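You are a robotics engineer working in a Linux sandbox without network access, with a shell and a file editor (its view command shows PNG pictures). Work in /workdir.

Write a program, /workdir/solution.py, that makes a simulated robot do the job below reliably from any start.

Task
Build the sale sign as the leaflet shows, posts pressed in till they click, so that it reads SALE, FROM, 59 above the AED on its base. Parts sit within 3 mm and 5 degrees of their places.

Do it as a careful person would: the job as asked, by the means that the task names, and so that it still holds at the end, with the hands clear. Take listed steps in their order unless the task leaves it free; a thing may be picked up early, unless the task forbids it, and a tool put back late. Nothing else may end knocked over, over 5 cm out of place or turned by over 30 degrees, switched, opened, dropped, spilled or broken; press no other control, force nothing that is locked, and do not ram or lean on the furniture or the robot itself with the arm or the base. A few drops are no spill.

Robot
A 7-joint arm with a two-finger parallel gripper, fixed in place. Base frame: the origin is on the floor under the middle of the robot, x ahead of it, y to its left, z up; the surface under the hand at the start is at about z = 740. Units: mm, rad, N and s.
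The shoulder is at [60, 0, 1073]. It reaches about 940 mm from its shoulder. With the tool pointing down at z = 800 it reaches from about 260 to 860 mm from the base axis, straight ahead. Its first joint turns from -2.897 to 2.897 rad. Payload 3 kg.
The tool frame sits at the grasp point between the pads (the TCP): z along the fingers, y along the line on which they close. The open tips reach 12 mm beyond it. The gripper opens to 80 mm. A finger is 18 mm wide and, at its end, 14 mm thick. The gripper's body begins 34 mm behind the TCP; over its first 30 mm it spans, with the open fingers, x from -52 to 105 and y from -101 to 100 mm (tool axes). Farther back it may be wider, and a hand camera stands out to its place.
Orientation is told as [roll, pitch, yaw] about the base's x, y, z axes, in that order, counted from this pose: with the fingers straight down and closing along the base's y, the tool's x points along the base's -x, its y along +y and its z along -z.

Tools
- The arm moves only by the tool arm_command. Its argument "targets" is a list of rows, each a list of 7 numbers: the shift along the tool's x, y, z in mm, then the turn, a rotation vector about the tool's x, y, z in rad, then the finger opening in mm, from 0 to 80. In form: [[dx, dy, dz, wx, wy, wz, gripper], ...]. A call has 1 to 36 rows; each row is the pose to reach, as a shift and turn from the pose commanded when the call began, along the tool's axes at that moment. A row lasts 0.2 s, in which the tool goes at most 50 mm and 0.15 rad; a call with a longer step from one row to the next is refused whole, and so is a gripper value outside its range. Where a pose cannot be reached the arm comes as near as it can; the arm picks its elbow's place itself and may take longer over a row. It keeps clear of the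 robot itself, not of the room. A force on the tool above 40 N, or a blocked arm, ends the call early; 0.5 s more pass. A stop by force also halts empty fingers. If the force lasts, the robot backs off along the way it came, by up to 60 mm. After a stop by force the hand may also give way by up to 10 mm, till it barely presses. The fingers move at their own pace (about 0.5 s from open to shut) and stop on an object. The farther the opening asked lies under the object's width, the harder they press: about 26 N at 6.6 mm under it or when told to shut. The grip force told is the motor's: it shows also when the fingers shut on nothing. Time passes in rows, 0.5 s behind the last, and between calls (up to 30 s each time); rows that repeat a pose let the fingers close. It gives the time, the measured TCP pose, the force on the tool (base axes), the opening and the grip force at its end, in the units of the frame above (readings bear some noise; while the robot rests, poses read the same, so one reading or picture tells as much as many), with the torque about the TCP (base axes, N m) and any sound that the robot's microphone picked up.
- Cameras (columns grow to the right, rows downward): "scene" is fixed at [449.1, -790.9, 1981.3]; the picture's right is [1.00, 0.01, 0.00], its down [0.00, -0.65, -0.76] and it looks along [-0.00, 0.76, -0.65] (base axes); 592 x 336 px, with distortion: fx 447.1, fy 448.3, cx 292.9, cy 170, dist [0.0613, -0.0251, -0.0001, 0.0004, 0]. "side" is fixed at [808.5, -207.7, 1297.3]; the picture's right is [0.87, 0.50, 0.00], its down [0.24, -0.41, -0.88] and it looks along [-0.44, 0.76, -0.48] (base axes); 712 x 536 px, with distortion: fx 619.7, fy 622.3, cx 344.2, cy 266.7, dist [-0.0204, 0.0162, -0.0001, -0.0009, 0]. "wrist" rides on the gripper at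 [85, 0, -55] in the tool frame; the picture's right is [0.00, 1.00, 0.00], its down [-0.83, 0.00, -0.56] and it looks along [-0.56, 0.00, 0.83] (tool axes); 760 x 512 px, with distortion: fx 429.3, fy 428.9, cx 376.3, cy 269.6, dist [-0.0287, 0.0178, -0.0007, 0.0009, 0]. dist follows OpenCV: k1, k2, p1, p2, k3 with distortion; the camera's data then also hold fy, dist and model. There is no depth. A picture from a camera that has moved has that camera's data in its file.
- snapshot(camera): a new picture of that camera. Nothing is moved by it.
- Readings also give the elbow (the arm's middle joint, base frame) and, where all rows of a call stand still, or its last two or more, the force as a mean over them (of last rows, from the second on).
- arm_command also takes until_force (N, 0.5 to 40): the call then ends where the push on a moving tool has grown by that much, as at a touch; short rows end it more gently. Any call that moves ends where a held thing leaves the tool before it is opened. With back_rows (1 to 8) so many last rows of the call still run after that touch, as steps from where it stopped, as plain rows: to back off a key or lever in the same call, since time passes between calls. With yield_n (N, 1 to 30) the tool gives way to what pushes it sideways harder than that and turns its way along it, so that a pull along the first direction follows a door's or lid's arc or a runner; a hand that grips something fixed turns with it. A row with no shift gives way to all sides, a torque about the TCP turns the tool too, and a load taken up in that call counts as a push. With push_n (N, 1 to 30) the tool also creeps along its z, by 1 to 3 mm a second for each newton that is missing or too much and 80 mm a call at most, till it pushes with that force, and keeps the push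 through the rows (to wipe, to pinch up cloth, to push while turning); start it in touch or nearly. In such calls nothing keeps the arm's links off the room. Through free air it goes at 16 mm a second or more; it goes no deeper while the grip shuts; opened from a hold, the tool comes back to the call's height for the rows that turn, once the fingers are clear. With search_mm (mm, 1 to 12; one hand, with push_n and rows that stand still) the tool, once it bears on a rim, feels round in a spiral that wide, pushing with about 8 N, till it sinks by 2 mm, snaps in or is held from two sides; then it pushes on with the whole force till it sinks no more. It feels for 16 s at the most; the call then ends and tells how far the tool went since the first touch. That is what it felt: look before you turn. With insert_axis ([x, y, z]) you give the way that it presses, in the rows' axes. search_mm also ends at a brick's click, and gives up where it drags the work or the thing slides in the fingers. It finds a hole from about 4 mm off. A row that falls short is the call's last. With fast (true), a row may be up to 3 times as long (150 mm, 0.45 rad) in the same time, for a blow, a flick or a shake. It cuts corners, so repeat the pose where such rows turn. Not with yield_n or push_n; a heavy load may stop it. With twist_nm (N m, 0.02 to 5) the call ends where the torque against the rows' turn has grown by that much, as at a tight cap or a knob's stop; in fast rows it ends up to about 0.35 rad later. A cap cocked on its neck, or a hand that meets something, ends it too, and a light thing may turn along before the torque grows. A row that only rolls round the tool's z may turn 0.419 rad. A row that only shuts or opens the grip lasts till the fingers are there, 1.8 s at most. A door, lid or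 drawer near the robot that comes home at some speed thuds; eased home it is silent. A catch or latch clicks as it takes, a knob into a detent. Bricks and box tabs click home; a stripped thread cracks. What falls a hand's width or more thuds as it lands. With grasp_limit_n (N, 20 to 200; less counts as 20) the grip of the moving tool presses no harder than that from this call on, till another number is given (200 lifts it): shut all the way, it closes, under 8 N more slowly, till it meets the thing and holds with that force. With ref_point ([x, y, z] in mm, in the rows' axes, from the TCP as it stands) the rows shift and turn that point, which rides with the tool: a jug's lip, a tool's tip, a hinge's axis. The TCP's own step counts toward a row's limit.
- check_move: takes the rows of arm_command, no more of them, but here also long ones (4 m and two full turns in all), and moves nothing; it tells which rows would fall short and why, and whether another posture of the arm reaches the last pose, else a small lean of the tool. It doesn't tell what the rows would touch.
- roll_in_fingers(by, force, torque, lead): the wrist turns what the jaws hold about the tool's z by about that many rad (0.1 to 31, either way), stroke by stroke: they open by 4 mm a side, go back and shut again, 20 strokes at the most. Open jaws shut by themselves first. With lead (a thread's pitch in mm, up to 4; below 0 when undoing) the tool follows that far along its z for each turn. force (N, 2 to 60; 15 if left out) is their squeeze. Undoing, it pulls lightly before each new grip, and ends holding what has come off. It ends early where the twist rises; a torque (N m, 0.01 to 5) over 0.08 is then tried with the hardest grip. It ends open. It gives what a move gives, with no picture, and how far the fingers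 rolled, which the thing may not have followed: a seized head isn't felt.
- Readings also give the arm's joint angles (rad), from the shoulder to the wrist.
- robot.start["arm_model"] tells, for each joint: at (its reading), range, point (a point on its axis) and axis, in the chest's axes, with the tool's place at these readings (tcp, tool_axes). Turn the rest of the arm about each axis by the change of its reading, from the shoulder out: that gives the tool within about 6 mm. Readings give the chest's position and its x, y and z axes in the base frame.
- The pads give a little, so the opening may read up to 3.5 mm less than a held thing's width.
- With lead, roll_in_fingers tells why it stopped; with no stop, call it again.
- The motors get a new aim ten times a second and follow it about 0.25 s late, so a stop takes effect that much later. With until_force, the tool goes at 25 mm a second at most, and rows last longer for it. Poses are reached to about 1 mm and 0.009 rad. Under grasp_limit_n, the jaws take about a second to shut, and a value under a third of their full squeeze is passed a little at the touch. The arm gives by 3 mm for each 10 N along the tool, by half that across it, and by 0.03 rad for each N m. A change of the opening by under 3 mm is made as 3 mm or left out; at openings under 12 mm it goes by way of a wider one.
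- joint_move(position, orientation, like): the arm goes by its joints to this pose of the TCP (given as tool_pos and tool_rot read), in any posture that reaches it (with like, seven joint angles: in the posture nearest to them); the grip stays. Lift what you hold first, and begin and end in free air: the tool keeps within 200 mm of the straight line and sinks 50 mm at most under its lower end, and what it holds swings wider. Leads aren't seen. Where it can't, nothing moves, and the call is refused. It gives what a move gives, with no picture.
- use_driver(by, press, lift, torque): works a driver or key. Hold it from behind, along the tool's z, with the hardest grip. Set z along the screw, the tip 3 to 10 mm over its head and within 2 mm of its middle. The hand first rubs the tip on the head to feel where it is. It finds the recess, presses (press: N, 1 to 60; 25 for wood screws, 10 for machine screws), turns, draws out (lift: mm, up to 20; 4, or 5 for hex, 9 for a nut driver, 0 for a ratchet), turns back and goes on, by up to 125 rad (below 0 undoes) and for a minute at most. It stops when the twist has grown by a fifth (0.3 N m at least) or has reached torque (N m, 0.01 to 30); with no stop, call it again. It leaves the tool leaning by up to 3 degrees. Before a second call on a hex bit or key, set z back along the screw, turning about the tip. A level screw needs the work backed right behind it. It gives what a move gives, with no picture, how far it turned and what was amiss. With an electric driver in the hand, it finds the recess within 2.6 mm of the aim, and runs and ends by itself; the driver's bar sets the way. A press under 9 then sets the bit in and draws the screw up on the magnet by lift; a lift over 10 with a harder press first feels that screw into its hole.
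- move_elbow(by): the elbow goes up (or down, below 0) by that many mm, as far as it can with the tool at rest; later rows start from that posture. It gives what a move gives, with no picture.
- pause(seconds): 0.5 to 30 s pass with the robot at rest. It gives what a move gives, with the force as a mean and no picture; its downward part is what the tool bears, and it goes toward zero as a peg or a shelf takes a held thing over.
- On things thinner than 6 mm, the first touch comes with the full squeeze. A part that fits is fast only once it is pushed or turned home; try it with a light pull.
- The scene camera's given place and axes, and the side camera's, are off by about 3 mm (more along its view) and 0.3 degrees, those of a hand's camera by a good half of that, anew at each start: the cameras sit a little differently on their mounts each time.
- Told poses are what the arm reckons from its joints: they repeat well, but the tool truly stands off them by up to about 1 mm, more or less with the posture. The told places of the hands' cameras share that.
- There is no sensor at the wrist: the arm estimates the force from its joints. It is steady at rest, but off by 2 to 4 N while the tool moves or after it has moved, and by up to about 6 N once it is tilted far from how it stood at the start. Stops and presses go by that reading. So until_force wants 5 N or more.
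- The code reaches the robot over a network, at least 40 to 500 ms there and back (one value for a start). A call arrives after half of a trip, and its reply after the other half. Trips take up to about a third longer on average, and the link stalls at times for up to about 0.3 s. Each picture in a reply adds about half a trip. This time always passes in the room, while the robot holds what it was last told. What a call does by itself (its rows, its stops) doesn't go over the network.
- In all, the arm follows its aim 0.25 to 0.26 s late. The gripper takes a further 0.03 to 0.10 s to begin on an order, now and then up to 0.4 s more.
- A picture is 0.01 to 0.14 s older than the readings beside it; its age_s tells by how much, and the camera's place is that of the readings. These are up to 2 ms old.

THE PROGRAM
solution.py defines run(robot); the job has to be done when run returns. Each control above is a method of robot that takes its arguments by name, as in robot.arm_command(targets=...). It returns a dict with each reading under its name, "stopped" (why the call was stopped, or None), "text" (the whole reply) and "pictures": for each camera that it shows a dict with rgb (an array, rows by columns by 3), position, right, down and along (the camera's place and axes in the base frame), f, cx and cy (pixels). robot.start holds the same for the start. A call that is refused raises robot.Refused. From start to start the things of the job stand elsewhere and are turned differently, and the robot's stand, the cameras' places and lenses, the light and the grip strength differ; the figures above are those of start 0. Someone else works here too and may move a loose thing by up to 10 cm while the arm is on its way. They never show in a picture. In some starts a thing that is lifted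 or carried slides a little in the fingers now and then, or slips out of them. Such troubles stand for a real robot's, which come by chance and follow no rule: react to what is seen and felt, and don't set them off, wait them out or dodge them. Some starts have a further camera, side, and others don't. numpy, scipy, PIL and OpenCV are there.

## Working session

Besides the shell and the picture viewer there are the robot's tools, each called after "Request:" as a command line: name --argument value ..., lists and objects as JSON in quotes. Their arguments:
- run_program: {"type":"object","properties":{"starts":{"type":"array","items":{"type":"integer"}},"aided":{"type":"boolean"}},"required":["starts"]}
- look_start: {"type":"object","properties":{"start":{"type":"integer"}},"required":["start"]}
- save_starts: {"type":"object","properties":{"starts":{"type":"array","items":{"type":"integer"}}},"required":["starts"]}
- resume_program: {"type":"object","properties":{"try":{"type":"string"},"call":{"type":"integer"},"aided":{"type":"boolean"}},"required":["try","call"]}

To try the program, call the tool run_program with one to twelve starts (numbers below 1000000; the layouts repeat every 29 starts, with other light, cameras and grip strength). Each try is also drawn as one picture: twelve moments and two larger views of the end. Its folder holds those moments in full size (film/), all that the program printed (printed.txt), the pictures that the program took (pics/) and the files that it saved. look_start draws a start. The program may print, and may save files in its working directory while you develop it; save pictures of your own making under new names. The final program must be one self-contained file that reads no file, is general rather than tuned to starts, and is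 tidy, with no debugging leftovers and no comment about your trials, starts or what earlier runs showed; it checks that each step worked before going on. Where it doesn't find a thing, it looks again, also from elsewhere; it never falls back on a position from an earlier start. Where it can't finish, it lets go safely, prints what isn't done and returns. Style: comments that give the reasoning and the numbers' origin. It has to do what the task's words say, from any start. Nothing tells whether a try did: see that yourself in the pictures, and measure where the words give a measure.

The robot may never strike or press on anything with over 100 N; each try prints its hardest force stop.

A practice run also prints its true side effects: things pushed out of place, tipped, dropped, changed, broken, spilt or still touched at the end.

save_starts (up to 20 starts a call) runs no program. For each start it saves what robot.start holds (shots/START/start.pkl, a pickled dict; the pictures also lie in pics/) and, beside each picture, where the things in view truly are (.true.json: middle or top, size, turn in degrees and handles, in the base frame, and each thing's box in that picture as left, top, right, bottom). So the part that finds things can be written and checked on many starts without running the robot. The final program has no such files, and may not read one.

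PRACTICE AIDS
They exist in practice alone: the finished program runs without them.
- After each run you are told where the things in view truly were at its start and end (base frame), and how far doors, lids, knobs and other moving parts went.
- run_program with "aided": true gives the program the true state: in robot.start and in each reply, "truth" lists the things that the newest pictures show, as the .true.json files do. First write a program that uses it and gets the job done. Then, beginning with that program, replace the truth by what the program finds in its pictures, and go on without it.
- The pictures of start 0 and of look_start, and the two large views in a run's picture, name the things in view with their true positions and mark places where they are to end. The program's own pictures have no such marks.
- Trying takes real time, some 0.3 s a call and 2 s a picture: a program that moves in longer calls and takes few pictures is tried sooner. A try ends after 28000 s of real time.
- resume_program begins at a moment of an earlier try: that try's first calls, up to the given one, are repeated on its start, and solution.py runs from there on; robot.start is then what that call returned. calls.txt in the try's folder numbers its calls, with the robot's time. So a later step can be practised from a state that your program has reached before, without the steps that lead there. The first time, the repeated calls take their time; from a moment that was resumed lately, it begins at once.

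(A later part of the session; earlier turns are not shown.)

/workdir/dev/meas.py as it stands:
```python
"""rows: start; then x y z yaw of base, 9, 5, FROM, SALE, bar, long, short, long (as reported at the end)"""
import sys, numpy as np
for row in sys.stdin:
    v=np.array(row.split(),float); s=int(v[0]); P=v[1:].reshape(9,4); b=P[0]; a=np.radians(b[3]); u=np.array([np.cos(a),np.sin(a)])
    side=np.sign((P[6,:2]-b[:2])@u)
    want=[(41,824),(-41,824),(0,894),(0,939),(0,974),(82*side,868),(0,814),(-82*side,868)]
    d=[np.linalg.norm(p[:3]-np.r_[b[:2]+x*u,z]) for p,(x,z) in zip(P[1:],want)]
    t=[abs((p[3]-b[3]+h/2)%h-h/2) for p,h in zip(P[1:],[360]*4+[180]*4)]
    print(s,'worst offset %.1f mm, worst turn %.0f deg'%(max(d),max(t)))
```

Request:
run_program --starts '[172,173,174,175,176,177,178,179,180,181,182,183]'

```text
start 172: the program ran to its end; ended at 580 s after 298 calls; force stops 0; side effects: none; picture: runs/058_start172/film.png
truly, at the start (base frame, mm): sign base middle [360.0, 483.0, 757.0], turned -153.0 degrees; number nine card middle [223.0, 852.0, 798.0], turned -65.0 degrees; number five card middle [295.0, 699.0, 798.0], turned -65.0 degrees; red word strip middle [150.0, 713.0, 768.0], turned -65.0 degrees; white word strip middle [204.0, 739.0, 773.0], turned -65.0 degrees; black top bar middle [472.0, 340.0, 748.0], turned -146.0 degrees; long post middle [670.0, 416.0, 862.0], turned -55.0 degrees; short post middle [636.0, 466.0, 809.0], turned -55.0 degrees; long post middle [704.0, 367.0, 862.0], turned -55.0 degrees
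truly, at the end (base frame, mm): sign base middle [360.0, 483.0, 757.0], turned -153.0 degrees; number nine card middle [324.0, 464.0, 824.0], turned -152.0 degrees; number five card middle [397.0, 503.0, 824.0], turned -153.0 degrees; red word strip middle [360.0, 484.0, 894.0], turned -153.0 degrees; white word strip middle [360.0, 484.0, 939.0], turned -152.0 degrees; black top bar middle [360.0, 483.0, 974.0], turned 28.0 degrees; long post middle [288.0, 446.0, 868.0], turned -153.0 degrees; short post middle [360.0, 483.0, 814.0], turned -153.0 degrees; long post middle [432.0, 521.0, 868.0], turned 28.0 degrees; number three card middle [247.0, 758.0, 798.0], turned -65.0 degrees; card rack middle [191.0, 732.0, 751.0], turned -65.0 degrees
The first long post has shifted in the fingers, so it is set down and taken anew.
The sign is built.

start 173: the program ran to its end; ended at 733 s after 399 calls; force stops 0; side effects: none; picture: runs/058_start173/film.png
truly, at the start (base frame, mm): sign base middle [450.0, 408.0, 757.0], turned 36.0 degrees; number nine card middle [318.0, 711.0, 798.0], turned -41.0 degrees; number five card middle [448.0, 601.0, 798.0], turned -41.0 degrees; red word strip middle [309.0, 554.0, 768.0], turned -41.0 degrees; white word strip middle [348.0, 600.0, 773.0], turned -41.0 degrees; black top bar middle [548.0, 157.0, 748.0], turned -180.0 degrees; long post middle [628.0, 307.0, 862.0], turned -42.0 degrees; short post middle [583.0, 346.0, 809.0], turned -42.0 degrees; long post middle [673.0, 267.0, 862.0], turned -42.0 degrees
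truly, at the end (base frame, mm): sign base middle [450.0, 408.0, 757.0], turned 36.0 degrees; number nine card middle [483.0, 431.0, 824.0], turned 35.0 degrees; number five card middle [416.0, 384.0, 824.0], turned 36.0 degrees; red word strip middle [450.0, 408.0, 894.0], turned 36.0 degrees; white word strip middle [450.0, 408.0, 939.0], turned 35.0 degrees; black top bar middle [450.0, 409.0, 974.0], turned 36.0 degrees; long post middle [384.0, 360.0, 868.0], turned 36.0 degrees; short post middle [450.0, 408.0, 814.0], turned -144.0 degrees; long post middle [516.0, 455.0, 868.0], turned 36.0 degrees; post holder middle [628.0, 307.0, 754.0], turned -42.0 degrees
Trying again: the SALE slipped out of the fingers.
The SALE has shifted in the fingers, so it is set down and taken anew.
The sign is built.

start 174: the program ran to its end; ended at 444 s after 267 calls; force stops 0; side effects: none; picture: runs/058_start174/film.png
truly, at the start (base frame, mm): sign base middle [337.0, 422.0, 757.0], turned 48.0 degrees; number nine card middle [284.0, 840.0, 798.0], turned -28.0 degrees; number five card middle [433.0, 759.0, 798.0], turned -28.0 degrees; red word strip middle [308.0, 684.0, 768.0], turned -28.0 degrees; white word strip middle [337.0, 737.0, 773.0], turned -28.0 degrees; black top bar middle [407.0, 265.0, 748.0], turned -11.0 degrees; long post middle [638.0, 362.0, 862.0], turned -20.0 degrees; short post middle [581.0, 383.0, 809.0], turned -20.0 degrees; long post middle [694.0, 342.0, 862.0], turned -20.0 degrees; card rack middle [329.0, 744.0, 751.0], turned -28.0 degrees; post holder middle [638.0, 362.0, 754.0], turned -20.0 degrees; number three card middle [359.0, 799.0, 798.0], turned -28.0 degrees
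truly, at the end (base frame, mm): sign base middle [337.0, 422.0, 757.0], turned 48.0 degrees; number nine card middle [365.0, 453.0, 824.0], turned 48.0 degrees; number five card middle [310.0, 392.0, 824.0], turned 48.0 degrees; red word strip middle [337.0, 422.0, 894.0], turned 48.0 degrees; white word strip middle [338.0, 422.0, 939.0], turned 48.0 degrees; black top bar middle [338.0, 422.0, 974.0], turned 48.0 degrees; long post middle [392.0, 483.0, 868.0], turned 48.0 degrees; short post middle [337.0, 422.0, 814.0], turned 48.0 degrees; long post middle [283.0, 361.0, 868.0], turned 49.0 degrees; post holder middle [638.0, 362.0, 754.0], turned -20.0 degrees
The sign is built.

start 175: the program ran to its end; ended at 425 s after 247 calls; force stops 0; side effects: none; picture: runs/058_start175/film.png
truly, at the start (base frame, mm): sign base middle [435.0, 387.0, 757.0], turned -172.0 degrees; number nine card middle [227.0, 773.0, 798.0], turned -13.0 degrees; number five card middle [393.0, 736.0, 798.0], turned -13.0 degrees; red word strip middle [292.0, 631.0, 768.0], turned -13.0 degrees; white word strip middle [306.0, 689.0, 773.0], turned -13.0 degrees; black top bar middle [572.0, 537.0, 748.0], turned 119.0 degrees; long post middle [713.0, 281.0, 862.0], turned -76.0 degrees; short post middle [699.0, 339.0, 809.0], turned -76.0 degrees; long post middle [727.0, 223.0, 862.0], turned -76.0 degrees
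truly, at the end (base frame, mm): sign base middle [434.0, 387.0, 757.0], turned -172.0 degrees; number nine card middle [394.0, 380.0, 824.0], turned -171.0 degrees; number five card middle [475.0, 393.0, 824.0], turned -171.0 degrees; red word strip middle [434.0, 387.0, 894.0], turned -172.0 degrees; white word strip middle [434.0, 387.0, 939.0], turned -171.0 degrees; black top bar middle [434.0, 387.0, 974.0], turned 9.0 degrees; long post middle [515.0, 399.0, 868.0], turned 8.0 degrees; short post middle [434.0, 387.0, 814.0], turned 8.0 degrees; long post middle [354.0, 375.0, 868.0], turned -171.0 degrees; number three card middle [310.0, 755.0, 798.0], turned -13.0 degrees; card rack middle [297.0, 694.0, 751.0], turned -13.0 degrees; sale sign leaflet middle [768.0, 628.0, 873.0], turned -49.0 degrees
The sign is built.

start 176: the program ran to its end; ended at 490 s after 286 calls; force stops 0; side effects: none; picture: runs/058_start176/film.png
truly, at the start (base frame, mm): sign base middle [386.0, 454.0, 757.0], turned -79.0 degrees; number nine card middle [237.0, 832.0, 798.0], turned -38.0 degrees; number five card middle [370.0, 727.0, 798.0], turned -38.0 degrees; red word strip middle [234.0, 675.0, 768.0], turned -38.0 degrees; white word strip middle [271.0, 722.0, 773.0], turned -38.0 degrees; black top bar middle [701.0, 601.0, 748.0], turned 147.0 degrees; long post middle [676.0, 370.0, 862.0], turned -74.0 degrees; short post middle [660.0, 428.0, 809.0], turned -74.0 degrees; long post middle [693.0, 312.0, 862.0], turned -74.0 degrees; number three card middle [303.0, 779.0, 798.0], turned -38.0 degrees; card rack middle [265.0, 730.0, 751.0], turned -38.0 degrees
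truly, at the end (base frame, mm): sign base middle [386.0, 454.0, 757.0], turned -79.0 degrees; number nine card middle [394.0, 413.0, 824.0], turned -79.0 degrees; number five card middle [378.0, 494.0, 824.0], turned -79.0 degrees; red word strip middle [386.0, 454.0, 894.0], turned -79.0 degrees; white word strip middle [386.0, 454.0, 939.0], turned -79.0 degrees; black top bar middle [386.0, 454.0, 974.0], turned -79.0 degrees; long post middle [402.0, 374.0, 868.0], turned 101.0 degrees; short post middle [386.0, 454.0, 814.0], turned -79.0 degrees; long post middle [370.0, 534.0, 868.0], turned 101.0 degrees
The sign is built.

start 177: the program ran to its end; ended at 577 s after 277 calls; force stops 0; side effects: none; picture: runs/058_start177/film.png
truly, at the start (base frame, mm): sign base middle [508.0, 559.0, 757.0], turned 42.0 degrees; number nine card middle [281.0, 832.0, 798.0], turned -40.0 degrees; number five card middle [411.0, 723.0, 798.0], turned -40.0 degrees; red word strip middle [274.0, 675.0, 768.0], turned -40.0 degrees; white word strip middle [312.0, 721.0, 773.0], turned -40.0 degrees; black top bar middle [527.0, 333.0, 748.0], turned -30.0 degrees; long post middle [693.0, 424.0, 862.0], turned -52.0 degrees; short post middle [656.0, 471.0, 809.0], turned -52.0 degrees; long post middle [730.0, 377.0, 862.0], turned -52.0 degrees
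truly, at the end (base frame, mm): sign base middle [498.0, 547.0, 757.0], turned 42.0 degrees; number nine card middle [529.0, 575.0, 824.0], turned 42.0 degrees; number five card middle [467.0, 520.0, 824.0], turned 42.0 degrees; red word strip middle [498.0, 547.0, 894.0], turned 42.0 degrees; white word strip middle [498.0, 547.0, 939.0], turned 42.0 degrees; black top bar middle [498.0, 547.0, 974.0], turned -138.0 degrees; long post middle [437.0, 492.0, 868.0], turned 42.0 degrees; short post middle [498.0, 547.0, 814.0], turned -138.0 degrees; long post middle [558.0, 602.0, 868.0], turned -138.0 degrees; post holder middle [693.0, 424.0, 754.0], turned -52.0 degrees; sale sign leaflet middle [657.0, 745.0, 873.0], turned -47.0 degrees
The sign is built.

start 178: the program ran to its end; ended at 514 s after 276 calls; force stops 0; side effects: none; picture: runs/058_start178/film.png
truly, at the start (base frame, mm): sign base middle [507.0, 499.0, 757.0], turned 148.0 degrees; number nine card middle [128.0, 687.0, 798.0], turned -17.0 degrees; number five card middle [290.0, 636.0, 798.0], turned -17.0 degrees; red word strip middle [181.0, 539.0, 768.0], turned -17.0 degrees; white word strip middle [199.0, 597.0, 773.0], turned -17.0 degrees; black top bar middle [581.0, 177.0, 748.0], turned -72.0 degrees; long post middle [730.0, 374.0, 862.0], turned -38.0 degrees; short post middle [683.0, 411.0, 809.0], turned -38.0 degrees; long post middle [777.0, 336.0, 862.0], turned -38.0 degrees; number three card middle [209.0, 662.0, 798.0], turned -17.0 degrees; card rack middle [191.0, 602.0, 751.0], turned -17.0 degrees
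truly, at the end (base frame, mm): sign base middle [507.0, 499.0, 757.0], turned 148.0 degrees; number nine card middle [472.0, 521.0, 824.0], turned 148.0 degrees; number five card middle [542.0, 477.0, 824.0], turned 148.0 degrees; red word strip middle [507.0, 499.0, 894.0], turned 148.0 degrees; white word strip middle [507.0, 499.0, 939.0], turned 148.0 degrees; black top bar middle [507.0, 499.0, 974.0], turned 148.0 degrees; long post middle [576.0, 456.0, 868.0], turned -32.0 degrees; short post middle [507.0, 499.0, 814.0], turned -32.0 degrees; long post middle [438.0, 542.0, 868.0], turned 148.0 degrees; sale sign leaflet middle [780.0, 607.0, 873.0], turned -50.0 degrees
The FROM has shifted in the fingers, so it is set down and taken anew.
Trying again: the top bar slipped out of the fingers.
The sign is built.

start 179: the program ran to its end; ended at 436 s after 257 calls; force stops 0; side effects: none; picture: runs/058_start179/film.png
truly, at the start (base frame, mm): sign base middle [389.0, 493.0, 757.0], turned -129.0 degrees; number nine card middle [187.0, 745.0, 798.0], turned -54.0 degrees; number five card middle [286.0, 607.0, 798.0], turned -54.0 degrees; red word strip middle [141.0, 595.0, 768.0], turned -54.0 degrees; white word strip middle [190.0, 630.0, 773.0], turned -54.0 degrees; black top bar middle [576.0, 605.0, 748.0], turned 91.0 degrees; long post middle [529.0, 333.0, 862.0], turned -72.0 degrees; short post middle [510.0, 390.0, 809.0], turned -72.0 degrees; long post middle [548.0, 277.0, 862.0], turned -72.0 degrees; number three card middle [237.0, 676.0, 798.0], turned -54.0 degrees; card rack middle [186.0, 640.0, 751.0], turned -54.0 degrees
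truly, at the end (base frame, mm): sign base middle [389.0, 493.0, 757.0], turned -129.0 degrees; number nine card middle [363.0, 462.0, 824.0], turned -129.0 degrees; number five card middle [416.0, 525.0, 824.0], turned -130.0 degrees; red word strip middle [389.0, 494.0, 894.0], turned -129.0 degrees; white word strip middle [389.0, 494.0, 939.0], turned -129.0 degrees; black top bar middle [389.0, 493.0, 974.0], turned 51.0 degrees; long post middle [337.0, 430.0, 868.0], turned -129.0 degrees; short post middle [389.0, 493.0, 814.0], turned -129.0 degrees; long post middle [441.0, 556.0, 868.0], turned 51.0 degrees; number three card middle [237.0, 677.0, 798.0], turned -54.0 degrees; card rack middle [187.0, 640.0, 751.0], turned -54.0 degrees
Trying again: the top bar is not where it was.
The sign is built.

start 180: the program ran to its end; ended at 424 s after 250 calls; force stops 0; side effects: none; picture: runs/058_start180/film.png
truly, at the start (base frame, mm): sign base middle [369.0, 413.0, 757.0], turned -108.0 degrees; number nine card middle [111.0, 781.0, 798.0], turned -16.0 degrees; number five card middle [274.0, 735.0, 798.0], turned -16.0 degrees; red word strip middle [168.0, 635.0, 768.0], turned -16.0 degrees; white word strip middle [185.0, 692.0, 773.0], turned -16.0 degrees; black top bar middle [523.0, 216.0, 748.0], turned 64.0 degrees; long post middle [641.0, 492.0, 862.0], turned -32.0 degrees; short post middle [590.0, 524.0, 809.0], turned -32.0 degrees; long post middle [691.0, 461.0, 862.0], turned -32.0 degrees; post holder middle [641.0, 492.0, 754.0], turned -32.0 degrees; card rack middle [176.0, 697.0, 751.0], turned -16.0 degrees; number three card middle [193.0, 758.0, 798.0], turned -16.0 degrees
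truly, at the end (base frame, mm): sign base middle [369.0, 413.0, 757.0], turned -108.0 degrees; number nine card middle [358.0, 375.0, 824.0], turned -108.0 degrees; number five card middle [382.0, 452.0, 824.0], turned -108.0 degrees; red word strip middle [370.0, 413.0, 894.0], turned -108.0 degrees; white word strip middle [370.0, 413.0, 939.0], turned -108.0 degrees; black top bar middle [370.0, 413.0, 974.0], turned -108.0 degrees; long post middle [394.0, 491.0, 868.0], turned 72.0 degrees; short post middle [369.0, 413.0, 814.0], turned 72.0 degrees; long post middle [345.0, 335.0, 868.0], turned 72.0 degrees; number three card middle [193.0, 757.0, 798.0], turned -16.0 degrees; card rack middle [176.0, 697.0, 751.0], turned -16.0 degrees
The sign is built.

start 181: the program ran to its end; ended at 418 s after 261 calls; force stops 0; side effects: none; picture: runs/058_start181/film.png
truly, at the start (base frame, mm): sign base middle [436.0, 387.0, 757.0], turned -127.0 degrees; number nine card middle [276.0, 711.0, 798.0], turned -20.0 degrees; number five card middle [436.0, 653.0, 798.0], turned -20.0 degrees; red word strip middle [323.0, 561.0, 768.0], turned -20.0 degrees; white word strip middle [343.0, 618.0, 773.0], turned -20.0 degrees; black top bar middle [676.0, 261.0, 748.0], turned -49.0 degrees; long post middle [749.0, 345.0, 862.0], turned -21.0 degrees; short post middle [693.0, 367.0, 809.0], turned -21.0 degrees; long post middle [805.0, 323.0, 862.0], turned -21.0 degrees; post holder middle [749.0, 345.0, 754.0], turned -21.0 degrees
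truly, at the end (base frame, mm): sign base middle [436.0, 387.0, 757.0], turned -127.0 degrees; number nine card middle [411.0, 355.0, 824.0], turned -128.0 degrees; number five card middle [461.0, 420.0, 824.0], turned -127.0 degrees; red word strip middle [436.0, 388.0, 894.0], turned -128.0 degrees; white word strip middle [436.0, 387.0, 939.0], turned -128.0 degrees; black top bar middle [436.0, 388.0, 974.0], turned -128.0 degrees; long post middle [486.0, 452.0, 868.0], turned -127.0 degrees; short post middle [436.0, 387.0, 814.0], turned 53.0 degrees; long post middle [386.0, 322.0, 868.0], turned -127.0 degrees; number three card middle [356.0, 682.0, 798.0], turned -20.0 degrees; card rack middle [335.0, 623.0, 751.0], turned -20.0 degrees
The second long post has shifted in the fingers, so it is set down and taken anew.
The sign is built.

start 182: the program ran to its end; ended at 482 s after 269 calls; force stops 0; side effects: none; picture: runs/058_start182/film.png
truly, at the start (base frame, mm): sign base middle [435.0, 482.0, 757.0], turned 109.0 degrees; number nine card middle [159.0, 843.0, 798.0], turned -34.0 degrees; number five card middle [301.0, 748.0, 798.0], turned -34.0 degrees; red word strip middle [169.0, 686.0, 768.0], turned -34.0 degrees; white word strip middle [202.0, 736.0, 773.0], turned -34.0 degrees; black top bar middle [569.0, 591.0, 748.0], turned -52.0 degrees; long post middle [663.0, 370.0, 862.0], turned -49.0 degrees; short post middle [624.0, 416.0, 809.0], turned -49.0 degrees; long post middle [702.0, 325.0, 862.0], turned -49.0 degrees; post holder middle [663.0, 370.0, 754.0], turned -49.0 degrees
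truly, at the end (base frame, mm): sign base middle [435.0, 482.0, 757.0], turned 109.0 degrees; number nine card middle [422.0, 521.0, 824.0], turned 109.0 degrees; number five card middle [448.0, 443.0, 824.0], turned 108.0 degrees; red word strip middle [435.0, 483.0, 894.0], turned 108.0 degrees; white word strip middle [435.0, 483.0, 939.0], turned 108.0 degrees; black top bar middle [435.0, 482.0, 974.0], turned -72.0 degrees; long post middle [461.0, 405.0, 868.0], turned 108.0 degrees; short post middle [435.0, 482.0, 814.0], turned -71.0 degrees; long post middle [409.0, 560.0, 868.0], turned 109.0 degrees; sale sign leaflet middle [720.0, 733.0, 873.0], turned -52.0 degrees; post holder middle [662.0, 370.0, 754.0], turned -49.0 degrees
The sign is built.

start 183: the program ran to its end; ended at 542 s after 279 calls; force stops 0; side effects: none; picture: runs/058_start183/film.png
truly, at the start (base frame, mm): sign base middle [416.0, 340.0, 757.0], turned -54.0 degrees; number nine card middle [313.0, 830.0, 798.0], turned -38.0 degrees; number five card middle [447.0, 726.0, 798.0], turned -38.0 degrees; red word strip middle [312.0, 673.0, 768.0], turned -38.0 degrees; white word strip middle [348.0, 720.0, 773.0], turned -38.0 degrees; black top bar middle [530.0, 486.0, 748.0], turned -66.0 degrees; long post middle [663.0, 291.0, 862.0], turned -35.0 degrees; short post middle [614.0, 326.0, 809.0], turned -35.0 degrees; long post middle [711.0, 256.0, 862.0], turned -35.0 degrees
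truly, at the end (base frame, mm): sign base middle [416.0, 340.0, 757.0], turned -54.0 degrees; number nine card middle [440.0, 307.0, 824.0], turned -54.0 degrees; number five card middle [392.0, 373.0, 824.0], turned -54.0 degrees; red word strip middle [417.0, 340.0, 894.0], turned -54.0 degrees; white word strip middle [417.0, 340.0, 939.0], turned -54.0 degrees; black top bar middle [417.0, 340.0, 974.0], turned 126.0 degrees; long post middle [369.0, 406.0, 868.0], turned 125.0 degrees; short post middle [416.0, 340.0, 814.0], turned 126.0 degrees; long post middle [464.0, 274.0, 868.0], turned -54.0 degrees
The sign is built.
```

```bash
cd /workdir; python dev/meas.py <<'EOF'
172 360 483 757 -153 324 464 824 -152 397 503 824 -153 360 484 894 -153 360 484 939 -152 360 483 974 28 288 446 868 -153 360 483 814 -153 432 521 868 28
173 450 408 757 36 483 431 824 35 416 384 824 36 450 408 894 36 450 408 939 35 450 409 974 36 384 360 868 36 450 408 814 -144 516 455 868 36
174 337 422 757 48 365 453 824 48 310 392 824 48 337 422 894 48 338 422 939 48 338 422 974 48 392 483 868 48 337 422 814 48 283 361 868 49
175 434 387 757 -172 394 380 824 -171 475 393 824 -171 434 387 894 -172 434 387 939 -171 434 387 974 9 515 399 868 8 434 387 814 8 354 375 868 -171
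176 386 454 757 -79 394 413 824 -79 378 494 824 -79 386 454 894 -79 386 454 939 -79 386 454 974 -79 402 374 868 101 386 454 814 -79 370 534 868 101
177 498 547 757 42 529 575 824 42 467 520 824 42 498 547 894 42 498 547 939 42 498 547 974 -138 437 492 868 42 498 547 814 -138 558 602 868 -138
178 507 499 757 148 472 521 824 148 542 477 824 148 507 499 894 148 507 499 939 148 507 499 974 148 576 456 868 -32 507 499 814 -32 438 542 868 148
179 389 493 757 -129 363 462 824 -129 416 525 824 -130 389 494 894 -129 389 494 939 -129 389 493 974 51 337 430 868 -129 389 493 814 -129 441 556 868 51
180 369 413 757 -108 358 375 824 -108 382 452 824 -108 370 413 894 -108 370 413 939 -108 370 413 974 -108 394 491 868 72 369 413 814 72 345 335 868 72
181 436 387 757 -127 411 355 824 -128 461 420 824 -127 436 388 894 -128 436 387 939 -128 436 388 974 -128 486 452 868 -127 436 387 814 53 386 322 868 -127
182 435 482 757 109 422 521 824 109 448 443 824 108 435 483 894 108 435 483 939 108 435 482 974 -72 461 405 868 108 435 482 814 -71 409 560 868 109
183 416 340 757 -54 440 307 824 -54 392 373 824 -54 417 340 894 -54 417 340 939 -54 417 340 974 126 369 406 868 125 416 340 814 126 464 274 868 -54
EOF
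```

```text
172 worst offset 1.5 mm, worst turn 1 deg
173 worst offset 1.2 mm, worst turn 1 deg
174 worst offset 1.0 mm, worst turn 1 deg
175 worst offset 1.4 mm, worst turn 1 deg
176 worst offset 0.8 mm, worst turn 0 deg
177 worst offset 0.9 mm, worst turn 0 deg
178 worst offset 0.7 mm, worst turn 0 deg
179 worst offset 1.2 mm, worst turn 1 deg
180 worst offset 1.9 mm, worst turn 0 deg
181 worst offset 1.0 mm, worst turn 1 deg
182 worst offset 1.0 mm, worst turn 1 deg
183 worst offset 1.2 mm, worst turn 1 deg
```

Request:
run_program --starts '[184,185,186,187,188,189,190,191,192,193,194,195]'

```text
start 184: the program ran to its end; ended at 413 s after 252 calls; force stops 0; side effects: none; picture: runs/059_start184/film.png
truly, at the start (base frame, mm): sign base middle [393.0, 442.0, 757.0], turned -145.0 degrees; number nine card middle [279.0, 773.0, 798.0], turned -61.0 degrees; number five card middle [362.0, 625.0, 798.0], turned -61.0 degrees; red word strip middle [217.0, 629.0, 768.0], turned -61.0 degrees; white word strip middle [269.0, 658.0, 773.0], turned -61.0 degrees; black top bar middle [524.0, 278.0, 748.0], turned 118.0 degrees; long post middle [662.0, 402.0, 862.0], turned -40.0 degrees; short post middle [616.0, 440.0, 809.0], turned -40.0 degrees; long post middle [708.0, 364.0, 862.0], turned -40.0 degrees; card rack middle [266.0, 668.0, 751.0], turned -61.0 degrees; number three card middle [321.0, 699.0, 798.0], turned -61.0 degrees
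truly, at the end (base frame, mm): sign base middle [393.0, 442.0, 757.0], turned -145.0 degrees; number nine card middle [359.0, 420.0, 824.0], turned -146.0 degrees; number five card middle [426.0, 465.0, 824.0], turned -145.0 degrees; red word strip middle [392.0, 443.0, 894.0], turned -145.0 degrees; white word strip middle [392.0, 442.0, 939.0], turned -145.0 degrees; black top bar middle [393.0, 443.0, 974.0], turned -145.0 degrees; long post middle [460.0, 489.0, 868.0], turned -145.0 degrees; short post middle [393.0, 442.0, 814.0], turned 35.0 degrees; long post middle [326.0, 396.0, 868.0], turned -145.0 degrees; number three card middle [321.0, 699.0, 798.0], turned -61.0 degrees; card rack middle [266.0, 669.0, 751.0], turned -61.0 degrees
The sign is built.

start 185: the program ran to its end; ended at 391 s after 229 calls; force stops 0; side effects: none; picture: runs/059_start185/film.png
truly, at the start (base frame, mm): sign base middle [506.0, 512.0, 757.0], turned 75.0 degrees; number nine card middle [220.0, 736.0, 798.0], turned -46.0 degrees; number five card middle [338.0, 613.0, 798.0], turned -46.0 degrees; red word strip middle [196.0, 581.0, 768.0], turned -46.0 degrees; white word strip middle [239.0, 622.0, 773.0], turned -46.0 degrees; black top bar middle [544.0, 209.0, 748.0], turned 126.0 degrees; long post middle [640.0, 309.0, 862.0], turned -33.0 degrees; short post middle [590.0, 342.0, 809.0], turned -33.0 degrees; long post middle [691.0, 276.0, 862.0], turned -33.0 degrees
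truly, at the end (base frame, mm): sign base middle [506.0, 512.0, 757.0], turned 75.0 degrees; number nine card middle [516.0, 552.0, 824.0], turned 76.0 degrees; number five card middle [495.0, 472.0, 824.0], turned 75.0 degrees; red word strip middle [506.0, 512.0, 894.0], turned 75.0 degrees; white word strip middle [506.0, 512.0, 939.0], turned 75.0 degrees; black top bar middle [506.0, 512.0, 974.0], turned 75.0 degrees; long post middle [485.0, 433.0, 868.0], turned 75.0 degrees; short post middle [506.0, 512.0, 814.0], turned -104.0 degrees; long post middle [526.0, 591.0, 868.0], turned 75.0 degrees; sale sign leaflet middle [812.0, 606.0, 873.0], turned -46.0 degrees; post holder middle [640.0, 309.0, 754.0], turned -33.0 degrees
The sign is built.

start 186: the program ran to its end; ended at 397 s after 237 calls; force stops 0; side effects: none; picture: runs/059_start186/film.png
truly, at the start (base frame, mm): sign base middle [426.0, 486.0, 757.0], turned 26.0 degrees; number nine card middle [293.0, 792.0, 798.0], turned -63.0 degrees; number five card middle [370.0, 640.0, 798.0], turned -63.0 degrees; red word strip middle [224.0, 650.0, 768.0], turned -63.0 degrees; white word strip middle [278.0, 677.0, 773.0], turned -63.0 degrees; black top bar middle [571.0, 123.0, 748.0], turned -68.0 degrees; long post middle [624.0, 378.0, 862.0], turned -12.0 degrees; short post middle [565.0, 390.0, 809.0], turned -12.0 degrees; long post middle [683.0, 366.0, 862.0], turned -12.0 degrees; number three card middle [331.0, 716.0, 798.0], turned -63.0 degrees; card rack middle [275.0, 687.0, 751.0], turned -63.0 degrees
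truly, at the end (base frame, mm): sign base middle [426.0, 486.0, 757.0], turned 26.0 degrees; number nine card middle [462.0, 504.0, 824.0], turned 26.0 degrees; number five card middle [389.0, 468.0, 824.0], turned 26.0 degrees; red word strip middle [427.0, 486.0, 894.0], turned 27.0 degrees; white word strip middle [425.0, 486.0, 939.0], turned 26.0 degrees; black top bar middle [426.0, 486.0, 974.0], turned -153.0 degrees; long post middle [353.0, 449.0, 868.0], turned 27.0 degrees; short post middle [426.0, 486.0, 814.0], turned -153.0 degrees; long post middle [499.0, 522.0, 868.0], turned 27.0 degrees; post holder middle [624.0, 378.0, 754.0], turned -12.0 degrees; sale sign leaflet middle [736.0, 572.0, 873.0], turned -50.0 degrees
The short post has shifted in the fingers, so it is set down and taken anew.
The sign is built.

start 187: the program ran to its end; ended at 516 s after 294 calls; force stops 0; side effects: none; picture: runs/059_start187/film.png
truly, at the start (base frame, mm): sign base middle [449.0, 393.0, 757.0], turned -55.0 degrees; number nine card middle [386.0, 804.0, 798.0], turned -68.0 degrees; number five card middle [449.0, 646.0, 798.0], turned -68.0 degrees; red word strip middle [305.0, 670.0, 768.0], turned -68.0 degrees; white word strip middle [361.0, 692.0, 773.0], turned -68.0 degrees; black top bar middle [732.0, 519.0, 748.0], turned 119.0 degrees; long post middle [646.0, 428.0, 862.0], turned -63.0 degrees; short post middle [619.0, 481.0, 809.0], turned -63.0 degrees; long post middle [673.0, 374.0, 862.0], turned -63.0 degrees; number three card middle [417.0, 725.0, 798.0], turned -68.0 degrees; card rack middle [359.0, 702.0, 751.0], turned -68.0 degrees
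truly, at the end (base frame, mm): sign base middle [449.0, 393.0, 757.0], turned -55.0 degrees; number nine card middle [473.0, 359.0, 824.0], turned -55.0 degrees; number five card middle [426.0, 426.0, 824.0], turned -55.0 degrees; red word strip middle [449.0, 393.0, 894.0], turned -55.0 degrees; white word strip middle [450.0, 392.0, 939.0], turned -55.0 degrees; black top bar middle [450.0, 393.0, 974.0], turned 125.0 degrees; long post middle [496.0, 326.0, 868.0], turned -55.0 degrees; short post middle [449.0, 393.0, 814.0], turned -55.0 degrees; long post middle [402.0, 459.0, 868.0], turned 125.0 degrees
The sign is built.

start 188: the program ran to its end; ended at 431 s after 242 calls; force stops 0; side effects: none; picture: runs/059_start188/film.png
truly, at the start (base frame, mm): sign base middle [400.0, 472.0, 757.0], turned -127.0 degrees; number nine card middle [285.0, 775.0, 798.0], turned -58.0 degrees; number five card middle [375.0, 630.0, 798.0], turned -58.0 degrees; red word strip middle [229.0, 628.0, 768.0], turned -58.0 degrees; white word strip middle [280.0, 660.0, 773.0], turned -58.0 degrees; black top bar middle [590.0, 597.0, 748.0], turned 119.0 degrees; long post middle [689.0, 302.0, 862.0], turned -24.0 degrees; short post middle [634.0, 326.0, 809.0], turned -24.0 degrees; long post middle [744.0, 277.0, 862.0], turned -24.0 degrees; number three card middle [330.0, 703.0, 798.0], turned -58.0 degrees; card rack middle [277.0, 670.0, 751.0], turned -58.0 degrees
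truly, at the end (base frame, mm): sign base middle [400.0, 472.0, 757.0], turned -127.0 degrees; number nine card middle [375.0, 439.0, 824.0], turned -126.0 degrees; number five card middle [425.0, 505.0, 824.0], turned -127.0 degrees; red word strip middle [400.0, 473.0, 894.0], turned -127.0 degrees; white word strip middle [400.0, 472.0, 939.0], turned -126.0 degrees; black top bar middle [400.0, 472.0, 974.0], turned 53.0 degrees; long post middle [351.0, 406.0, 868.0], turned -127.0 degrees; short post middle [400.0, 472.0, 814.0], turned -127.0 degrees; long post middle [448.0, 537.0, 868.0], turned -126.0 degrees; number three card middle [329.0, 702.0, 798.0], turned -58.0 degrees; card rack middle [276.0, 669.0, 751.0], turned -58.0 degrees
The sign is built.

start 189: the program ran to its end; ended at 486 s after 287 calls; force stops 0; side effects: none; picture: runs/059_start189/film.png
truly, at the start (base frame, mm): sign base middle [529.0, 409.0, 757.0], turned -99.0 degrees; number nine card middle [234.0, 632.0, 798.0], turned -28.0 degrees; number five card middle [384.0, 551.0, 798.0], turned -28.0 degrees; red word strip middle [258.0, 477.0, 768.0], turned -28.0 degrees; white word strip middle [287.0, 529.0, 773.0], turned -28.0 degrees; black top bar middle [548.0, 176.0, 748.0], turned 18.0 degrees; long post middle [752.0, 300.0, 862.0], turned -26.0 degrees; short post middle [698.0, 327.0, 809.0], turned -26.0 degrees; long post middle [806.0, 274.0, 862.0], turned -26.0 degrees; number three card middle [309.0, 591.0, 798.0], turned -28.0 degrees; card rack middle [279.0, 536.0, 751.0], turned -28.0 degrees
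truly, at the end (base frame, mm): sign base middle [529.0, 409.0, 757.0], turned -99.0 degrees; number nine card middle [523.0, 369.0, 824.0], turned -99.0 degrees; number five card middle [535.0, 449.0, 824.0], turned -99.0 degrees; red word strip middle [529.0, 409.0, 894.0], turned -99.0 degrees; white word strip middle [530.0, 409.0, 939.0], turned -99.0 degrees; black top bar middle [530.0, 409.0, 974.0], turned -99.0 degrees; long post middle [516.0, 328.0, 868.0], turned 81.0 degrees; short post middle [529.0, 409.0, 814.0], turned -99.0 degrees; long post middle [542.0, 490.0, 868.0], turned 81.0 degrees; number three card middle [308.0, 590.0, 798.0], turned -29.0 degrees; card rack middle [279.0, 535.0, 751.0], turned -29.0 degrees
The 5 has shifted in the fingers, so it is set down and taken anew.
Trying again: the 5 slipped out of the fingers.
The sign is built.

start 190: the program ran to its end; ended at 428 s after 263 calls; force stops 0; side effects: none; picture: runs/059_start190/film.png
truly, at the start (base frame, mm): sign base middle [422.0, 580.0, 757.0], turned 45.0 degrees; number nine card middle [121.0, 864.0, 798.0], turned -60.0 degrees; number five card middle [205.0, 716.0, 798.0], turned -60.0 degrees; red word strip middle [59.0, 719.0, 768.0], turned -60.0 degrees; white word strip middle [111.0, 749.0, 773.0], turned -60.0 degrees; black top bar middle [489.0, 383.0, 748.0], turned 20.0 degrees; long post middle [633.0, 518.0, 862.0], turned -25.0 degrees; short post middle [579.0, 544.0, 809.0], turned -25.0 degrees; long post middle [687.0, 493.0, 862.0], turned -25.0 degrees
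truly, at the end (base frame, mm): sign base middle [422.0, 580.0, 757.0], turned 45.0 degrees; number nine card middle [452.0, 609.0, 824.0], turned 45.0 degrees; number five card middle [393.0, 551.0, 824.0], turned 44.0 degrees; red word strip middle [423.0, 580.0, 894.0], turned 45.0 degrees; white word strip middle [422.0, 580.0, 939.0], turned 45.0 degrees; black top bar middle [423.0, 580.0, 974.0], turned -136.0 degrees; long post middle [364.0, 523.0, 868.0], turned -135.0 degrees; short post middle [422.0, 580.0, 814.0], turned -136.0 degrees; long post middle [481.0, 637.0, 868.0], turned 45.0 degrees; post holder middle [633.0, 518.0, 754.0], turned -25.0 degrees; sale sign leaflet middle [717.0, 733.0, 873.0], turned -36.0 degrees
The sign is built.

start 191: the program ran to its end; ended at 434 s after 244 calls; force stops 0; side effects: none; picture: runs/059_start191/film.png
truly, at the start (base frame, mm): sign base middle [453.0, 475.0, 757.0], turned 85.0 degrees; number nine card middle [271.0, 791.0, 798.0], turned -37.0 degrees; number five card middle [406.0, 687.0, 798.0], turned -37.0 degrees; red word strip middle [271.0, 634.0, 768.0], turned -37.0 degrees; white word strip middle [307.0, 681.0, 773.0], turned -37.0 degrees; black top bar middle [409.0, 208.0, 748.0], turned 83.0 degrees; long post middle [731.0, 409.0, 862.0], turned -23.0 degrees; short post middle [676.0, 433.0, 809.0], turned -23.0 degrees; long post middle [786.0, 385.0, 862.0], turned -23.0 degrees
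truly, at the end (base frame, mm): sign base middle [453.0, 475.0, 757.0], turned 85.0 degrees; number nine card middle [456.0, 515.0, 824.0], turned 84.0 degrees; number five card middle [449.0, 434.0, 824.0], turned 84.0 degrees; red word strip middle [452.0, 475.0, 894.0], turned 85.0 degrees; white word strip middle [453.0, 475.0, 939.0], turned 85.0 degrees; black top bar middle [453.0, 474.0, 974.0], turned -95.0 degrees; long post middle [445.0, 393.0, 868.0], turned 85.0 degrees; short post middle [453.0, 475.0, 814.0], turned -95.0 degrees; long post middle [460.0, 556.0, 868.0], turned -96.0 degrees; sale sign leaflet middle [734.0, 684.0, 873.0], turned -47.0 degrees; post holder middle [731.0, 409.0, 754.0], turned -23.0 degrees
The sign is built.

start 192: the program ran to its end; ended at 1317 s after 703 calls; force stops 0; side effects: none; picture: runs/059_start192/film.png
truly, at the start (base frame, mm): sign base middle [714.0, -7.0, 757.0], turned -55.0 degrees; number nine card middle [711.0, 403.0, 798.0], turned -87.0 degrees; number five card middle [719.0, 233.0, 798.0], turned -87.0 degrees; red word strip middle [590.0, 302.0, 768.0], turned -87.0 degrees; white word strip middle [650.0, 305.0, 773.0], turned -87.0 degrees; black top bar middle [520.0, -224.0, 748.0], turned -134.0 degrees; long post middle [804.0, -268.0, 862.0], turned -86.0 degrees; short post middle [799.0, -208.0, 809.0], turned -86.0 degrees; long post middle [808.0, -328.0, 862.0], turned -86.0 degrees
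truly, at the end (base frame, mm): sign base middle [714.0, -7.0, 757.0], turned -55.0 degrees; number nine card middle [737.0, -41.0, 824.0], turned -55.0 degrees; number five card middle [690.0, 27.0, 824.0], turned -55.0 degrees; red word strip middle [713.0, -7.0, 894.0], turned -55.0 degrees; white word strip middle [713.0, -7.0, 939.0], turned -55.0 degrees; black top bar middle [714.0, -7.0, 974.0], turned -55.0 degrees; long post middle [667.0, 60.0, 868.0], turned 124.0 degrees; short post middle [714.0, -7.0, 814.0], turned 125.0 degrees; long post middle [760.0, -74.0, 868.0], turned 125.0 degrees; post holder middle [804.0, -268.0, 754.0], turned -86.0 degrees
Trying again: the 5 slipped out of the fingers.
Trying again: the card rack is not where it was.
Trying again: the 5 has shifted in the fingers.
The FROM has shifted in the fingers, so it is set down and taken anew.
The FROM has shifted in the fingers, so it is set down and taken anew.
The sign is built.

start 193: the program ran to its end; ended at 1370 s after 633 calls; force stops 0; side effects: none; picture: runs/059_start193/film.png
truly, at the start (base frame, mm): sign base middle [517.0, 633.0, 757.0], turned -45.0 degrees; number nine card middle [180.0, 838.0, 798.0], turned -43.0 degrees; number five card middle [306.0, 723.0, 798.0], turned -43.0 degrees; red word strip middle [166.0, 681.0, 768.0], turned -43.0 degrees; white word strip middle [207.0, 725.0, 773.0], turned -43.0 degrees; black top bar middle [380.0, 482.0, 748.0], turned 157.0 degrees; long post middle [689.0, 392.0, 862.0], turned -73.0 degrees; short post middle [672.0, 449.0, 809.0], turned -73.0 degrees; long post middle [707.0, 334.0, 862.0], turned -73.0 degrees
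truly, at the end (base frame, mm): sign base middle [504.0, 608.0, 757.0], turned -45.0 degrees; number nine card middle [533.0, 580.0, 824.0], turned -45.0 degrees; number five card middle [474.0, 637.0, 824.0], turned -45.0 degrees; red word strip middle [504.0, 608.0, 894.0], turned -44.0 degrees; white word strip middle [504.0, 608.0, 939.0], turned -45.0 degrees; black top bar middle [503.0, 609.0, 974.0], turned 135.0 degrees; long post middle [562.0, 551.0, 868.0], turned -45.0 degrees; short post middle [504.0, 608.0, 814.0], turned -45.0 degrees; long post middle [445.0, 666.0, 868.0], turned 135.0 degrees; number three card middle [244.0, 759.0, 798.0], turned -43.0 degrees
The 9 has shifted in the fingers, so it is set down and taken anew.
Trying again: the 9 has shifted in the fingers.
Trying again: the top bar slipped out of the fingers.
The sign is built.

start 194: the program ran to its end; ended at 395 s after 235 calls; force stops 0; side effects: none; picture: runs/059_start194/film.png
truly, at the start (base frame, mm): sign base middle [359.0, 343.0, 757.0], turned 22.0 degrees; number nine card middle [302.0, 756.0, 798.0], turned -49.0 degrees; number five card middle [413.0, 628.0, 798.0], turned -49.0 degrees; red word strip middle [269.0, 602.0, 768.0], turned -49.0 degrees; white word strip middle [315.0, 642.0, 773.0], turned -49.0 degrees; black top bar middle [542.0, 527.0, 748.0], turned -28.0 degrees; long post middle [598.0, 207.0, 862.0], turned -76.0 degrees; short post middle [583.0, 265.0, 809.0], turned -76.0 degrees; long post middle [612.0, 149.0, 862.0], turned -76.0 degrees; post holder middle [598.0, 207.0, 754.0], turned -76.0 degrees
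truly, at the end (base frame, mm): sign base middle [359.0, 343.0, 757.0], turned 22.0 degrees; number nine card middle [398.0, 359.0, 824.0], turned 22.0 degrees; number five card middle [322.0, 328.0, 824.0], turned 22.0 degrees; red word strip middle [360.0, 344.0, 894.0], turned 22.0 degrees; white word strip middle [360.0, 343.0, 939.0], turned 23.0 degrees; black top bar middle [360.0, 343.0, 974.0], turned -158.0 degrees; long post middle [435.0, 374.0, 868.0], turned -158.0 degrees; short post middle [359.0, 343.0, 814.0], turned 23.0 degrees; long post middle [284.0, 312.0, 868.0], turned 23.0 degrees; post holder middle [598.0, 207.0, 754.0], turned -76.0 degrees
The sign is built.

start 195: the program ran to its end; ended at 450 s after 262 calls; force stops 0; side effects: none; picture: runs/059_start195/film.png
truly, at the start (base frame, mm): sign base middle [523.0, 537.0, 757.0], turned -117.0 degrees; number nine card middle [356.0, 841.0, 798.0], turned -60.0 degrees; number five card middle [443.0, 695.0, 798.0], turned -60.0 degrees; red word strip middle [297.0, 696.0, 768.0], turned -60.0 degrees; white word strip middle [349.0, 726.0, 773.0], turned -60.0 degrees; black top bar middle [517.0, 233.0, 748.0], turned 176.0 degrees; long post middle [683.0, 333.0, 862.0], turned -54.0 degrees; short post middle [648.0, 381.0, 809.0], turned -54.0 degrees; long post middle [719.0, 285.0, 862.0], turned -54.0 degrees
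truly, at the end (base frame, mm): sign base middle [523.0, 537.0, 757.0], turned -117.0 degrees; number nine card middle [504.0, 502.0, 824.0], turned -117.0 degrees; number five card middle [542.0, 574.0, 824.0], turned -117.0 degrees; red word strip middle [523.0, 538.0, 894.0], turned -117.0 degrees; white word strip middle [523.0, 537.0, 939.0], turned -117.0 degrees; black top bar middle [524.0, 538.0, 974.0], turned 63.0 degrees; long post middle [486.0, 465.0, 868.0], turned 63.0 degrees; short post middle [523.0, 537.0, 814.0], turned -117.0 degrees; long post middle [560.0, 610.0, 868.0], turned 63.0 degrees; number three card middle [393.0, 748.0, 798.0], turned -60.0 degrees; card rack middle [339.0, 716.0, 751.0], turned -60.0 degrees
The sign is built.
```

```bash
cd /workdir; python dev/meas.py <<'EOF'
184 393 442 757 -145 359 420 824 -146 426 465 824 -145 392 443 894 -145 392 442 939 -145 393 443 974 -145 460 489 868 -145 393 442 814 35 326 396 868 -145
185 506 512 757 75 516 552 824 76 495 472 824 75 506 512 894 75 506 512 939 75 506 512 974 75 485 433 868 75 506 512 814 -104 526 591 868 75
186 426 486 757 26 462 504 824 26 389 468 824 26 427 486 894 27 425 486 939 26 426 486 974 -153 353 449 868 27 426 486 814 -153 499 522 868 27
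187 449 393 757 -55 473 359 824 -55 426 426 824 -55 449 393 894 -55 450 392 939 -55 450 393 974 125 496 326 868 -55 449 393 814 -55 402 459 868 125
188 400 472 757 -127 375 439 824 -126 425 505 824 -127 400 473 894 -127 400 472 939 -126 400 472 974 53 351 406 868 -127 400 472 814 -127 448 537 868 -126
189 529 409 757 -99 523 369 824 -99 535 449 824 -99 529 409 894 -99 530 409 939 -99 530 409 974 -99 516 328 868 81 529 409 814 -99 542 490 868 81
190 422 580 757 45 452 609 824 45 393 551 824 44 423 580 894 45 422 580 939 45 423 580 974 -136 364 523 868 -135 422 580 814 -136 481 637 868 45
191 453 475 757 85 456 515 824 84 449 434 824 84 452 475 894 85 453 475 939 85 453 474 974 -95 445 393 868 85 453 475 814 -95 460 556 868 -96
192 714 -7 757 -55 737 -41 824 -55 690 27 824 -55 713 -7 894 -55 713 -7 939 -55 714 -7 974 -55 667 60 868 124 714 -7 814 125 760 -74 868 125
193 504 608 757 -45 533 580 824 -45 474 637 824 -45 504 608 894 -44 504 608 939 -45 503 609 974 135 562 551 868 -45 504 608 814 -45 445 666 868 135
194 359 343 757 22 398 359 824 22 322 328 824 22 360 344 894 22 360 343 939 23 360 343 974 -158 435 374 868 -158 359 343 814 23 284 312 868 23
195 523 537 757 -117 504 502 824 -117 542 574 824 -117 523 538 894 -117 523 537 939 -117 524 538 974 63 486 465 868 63 523 537 814 -117 560 610 868 63
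EOF
```

```text
184 worst offset 1.6 mm, worst turn 1 deg
185 worst offset 1.2 mm, worst turn 1 deg
186 worst offset 1.3 mm, worst turn 1 deg
187 worst offset 1.4 mm, worst turn 0 deg
188 worst offset 1.4 mm, worst turn 1 deg
189 worst offset 1.0 mm, worst turn 0 deg
190 worst offset 1.4 mm, worst turn 1 deg
191 worst offset 1.0 mm, worst turn 1 deg
192 worst offset 1.0 mm, worst turn 1 deg
193 worst offset 1.4 mm, worst turn 1 deg
194 worst offset 1.4 mm, worst turn 1 deg
195 worst offset 1.6 mm, worst turn 0 deg
```

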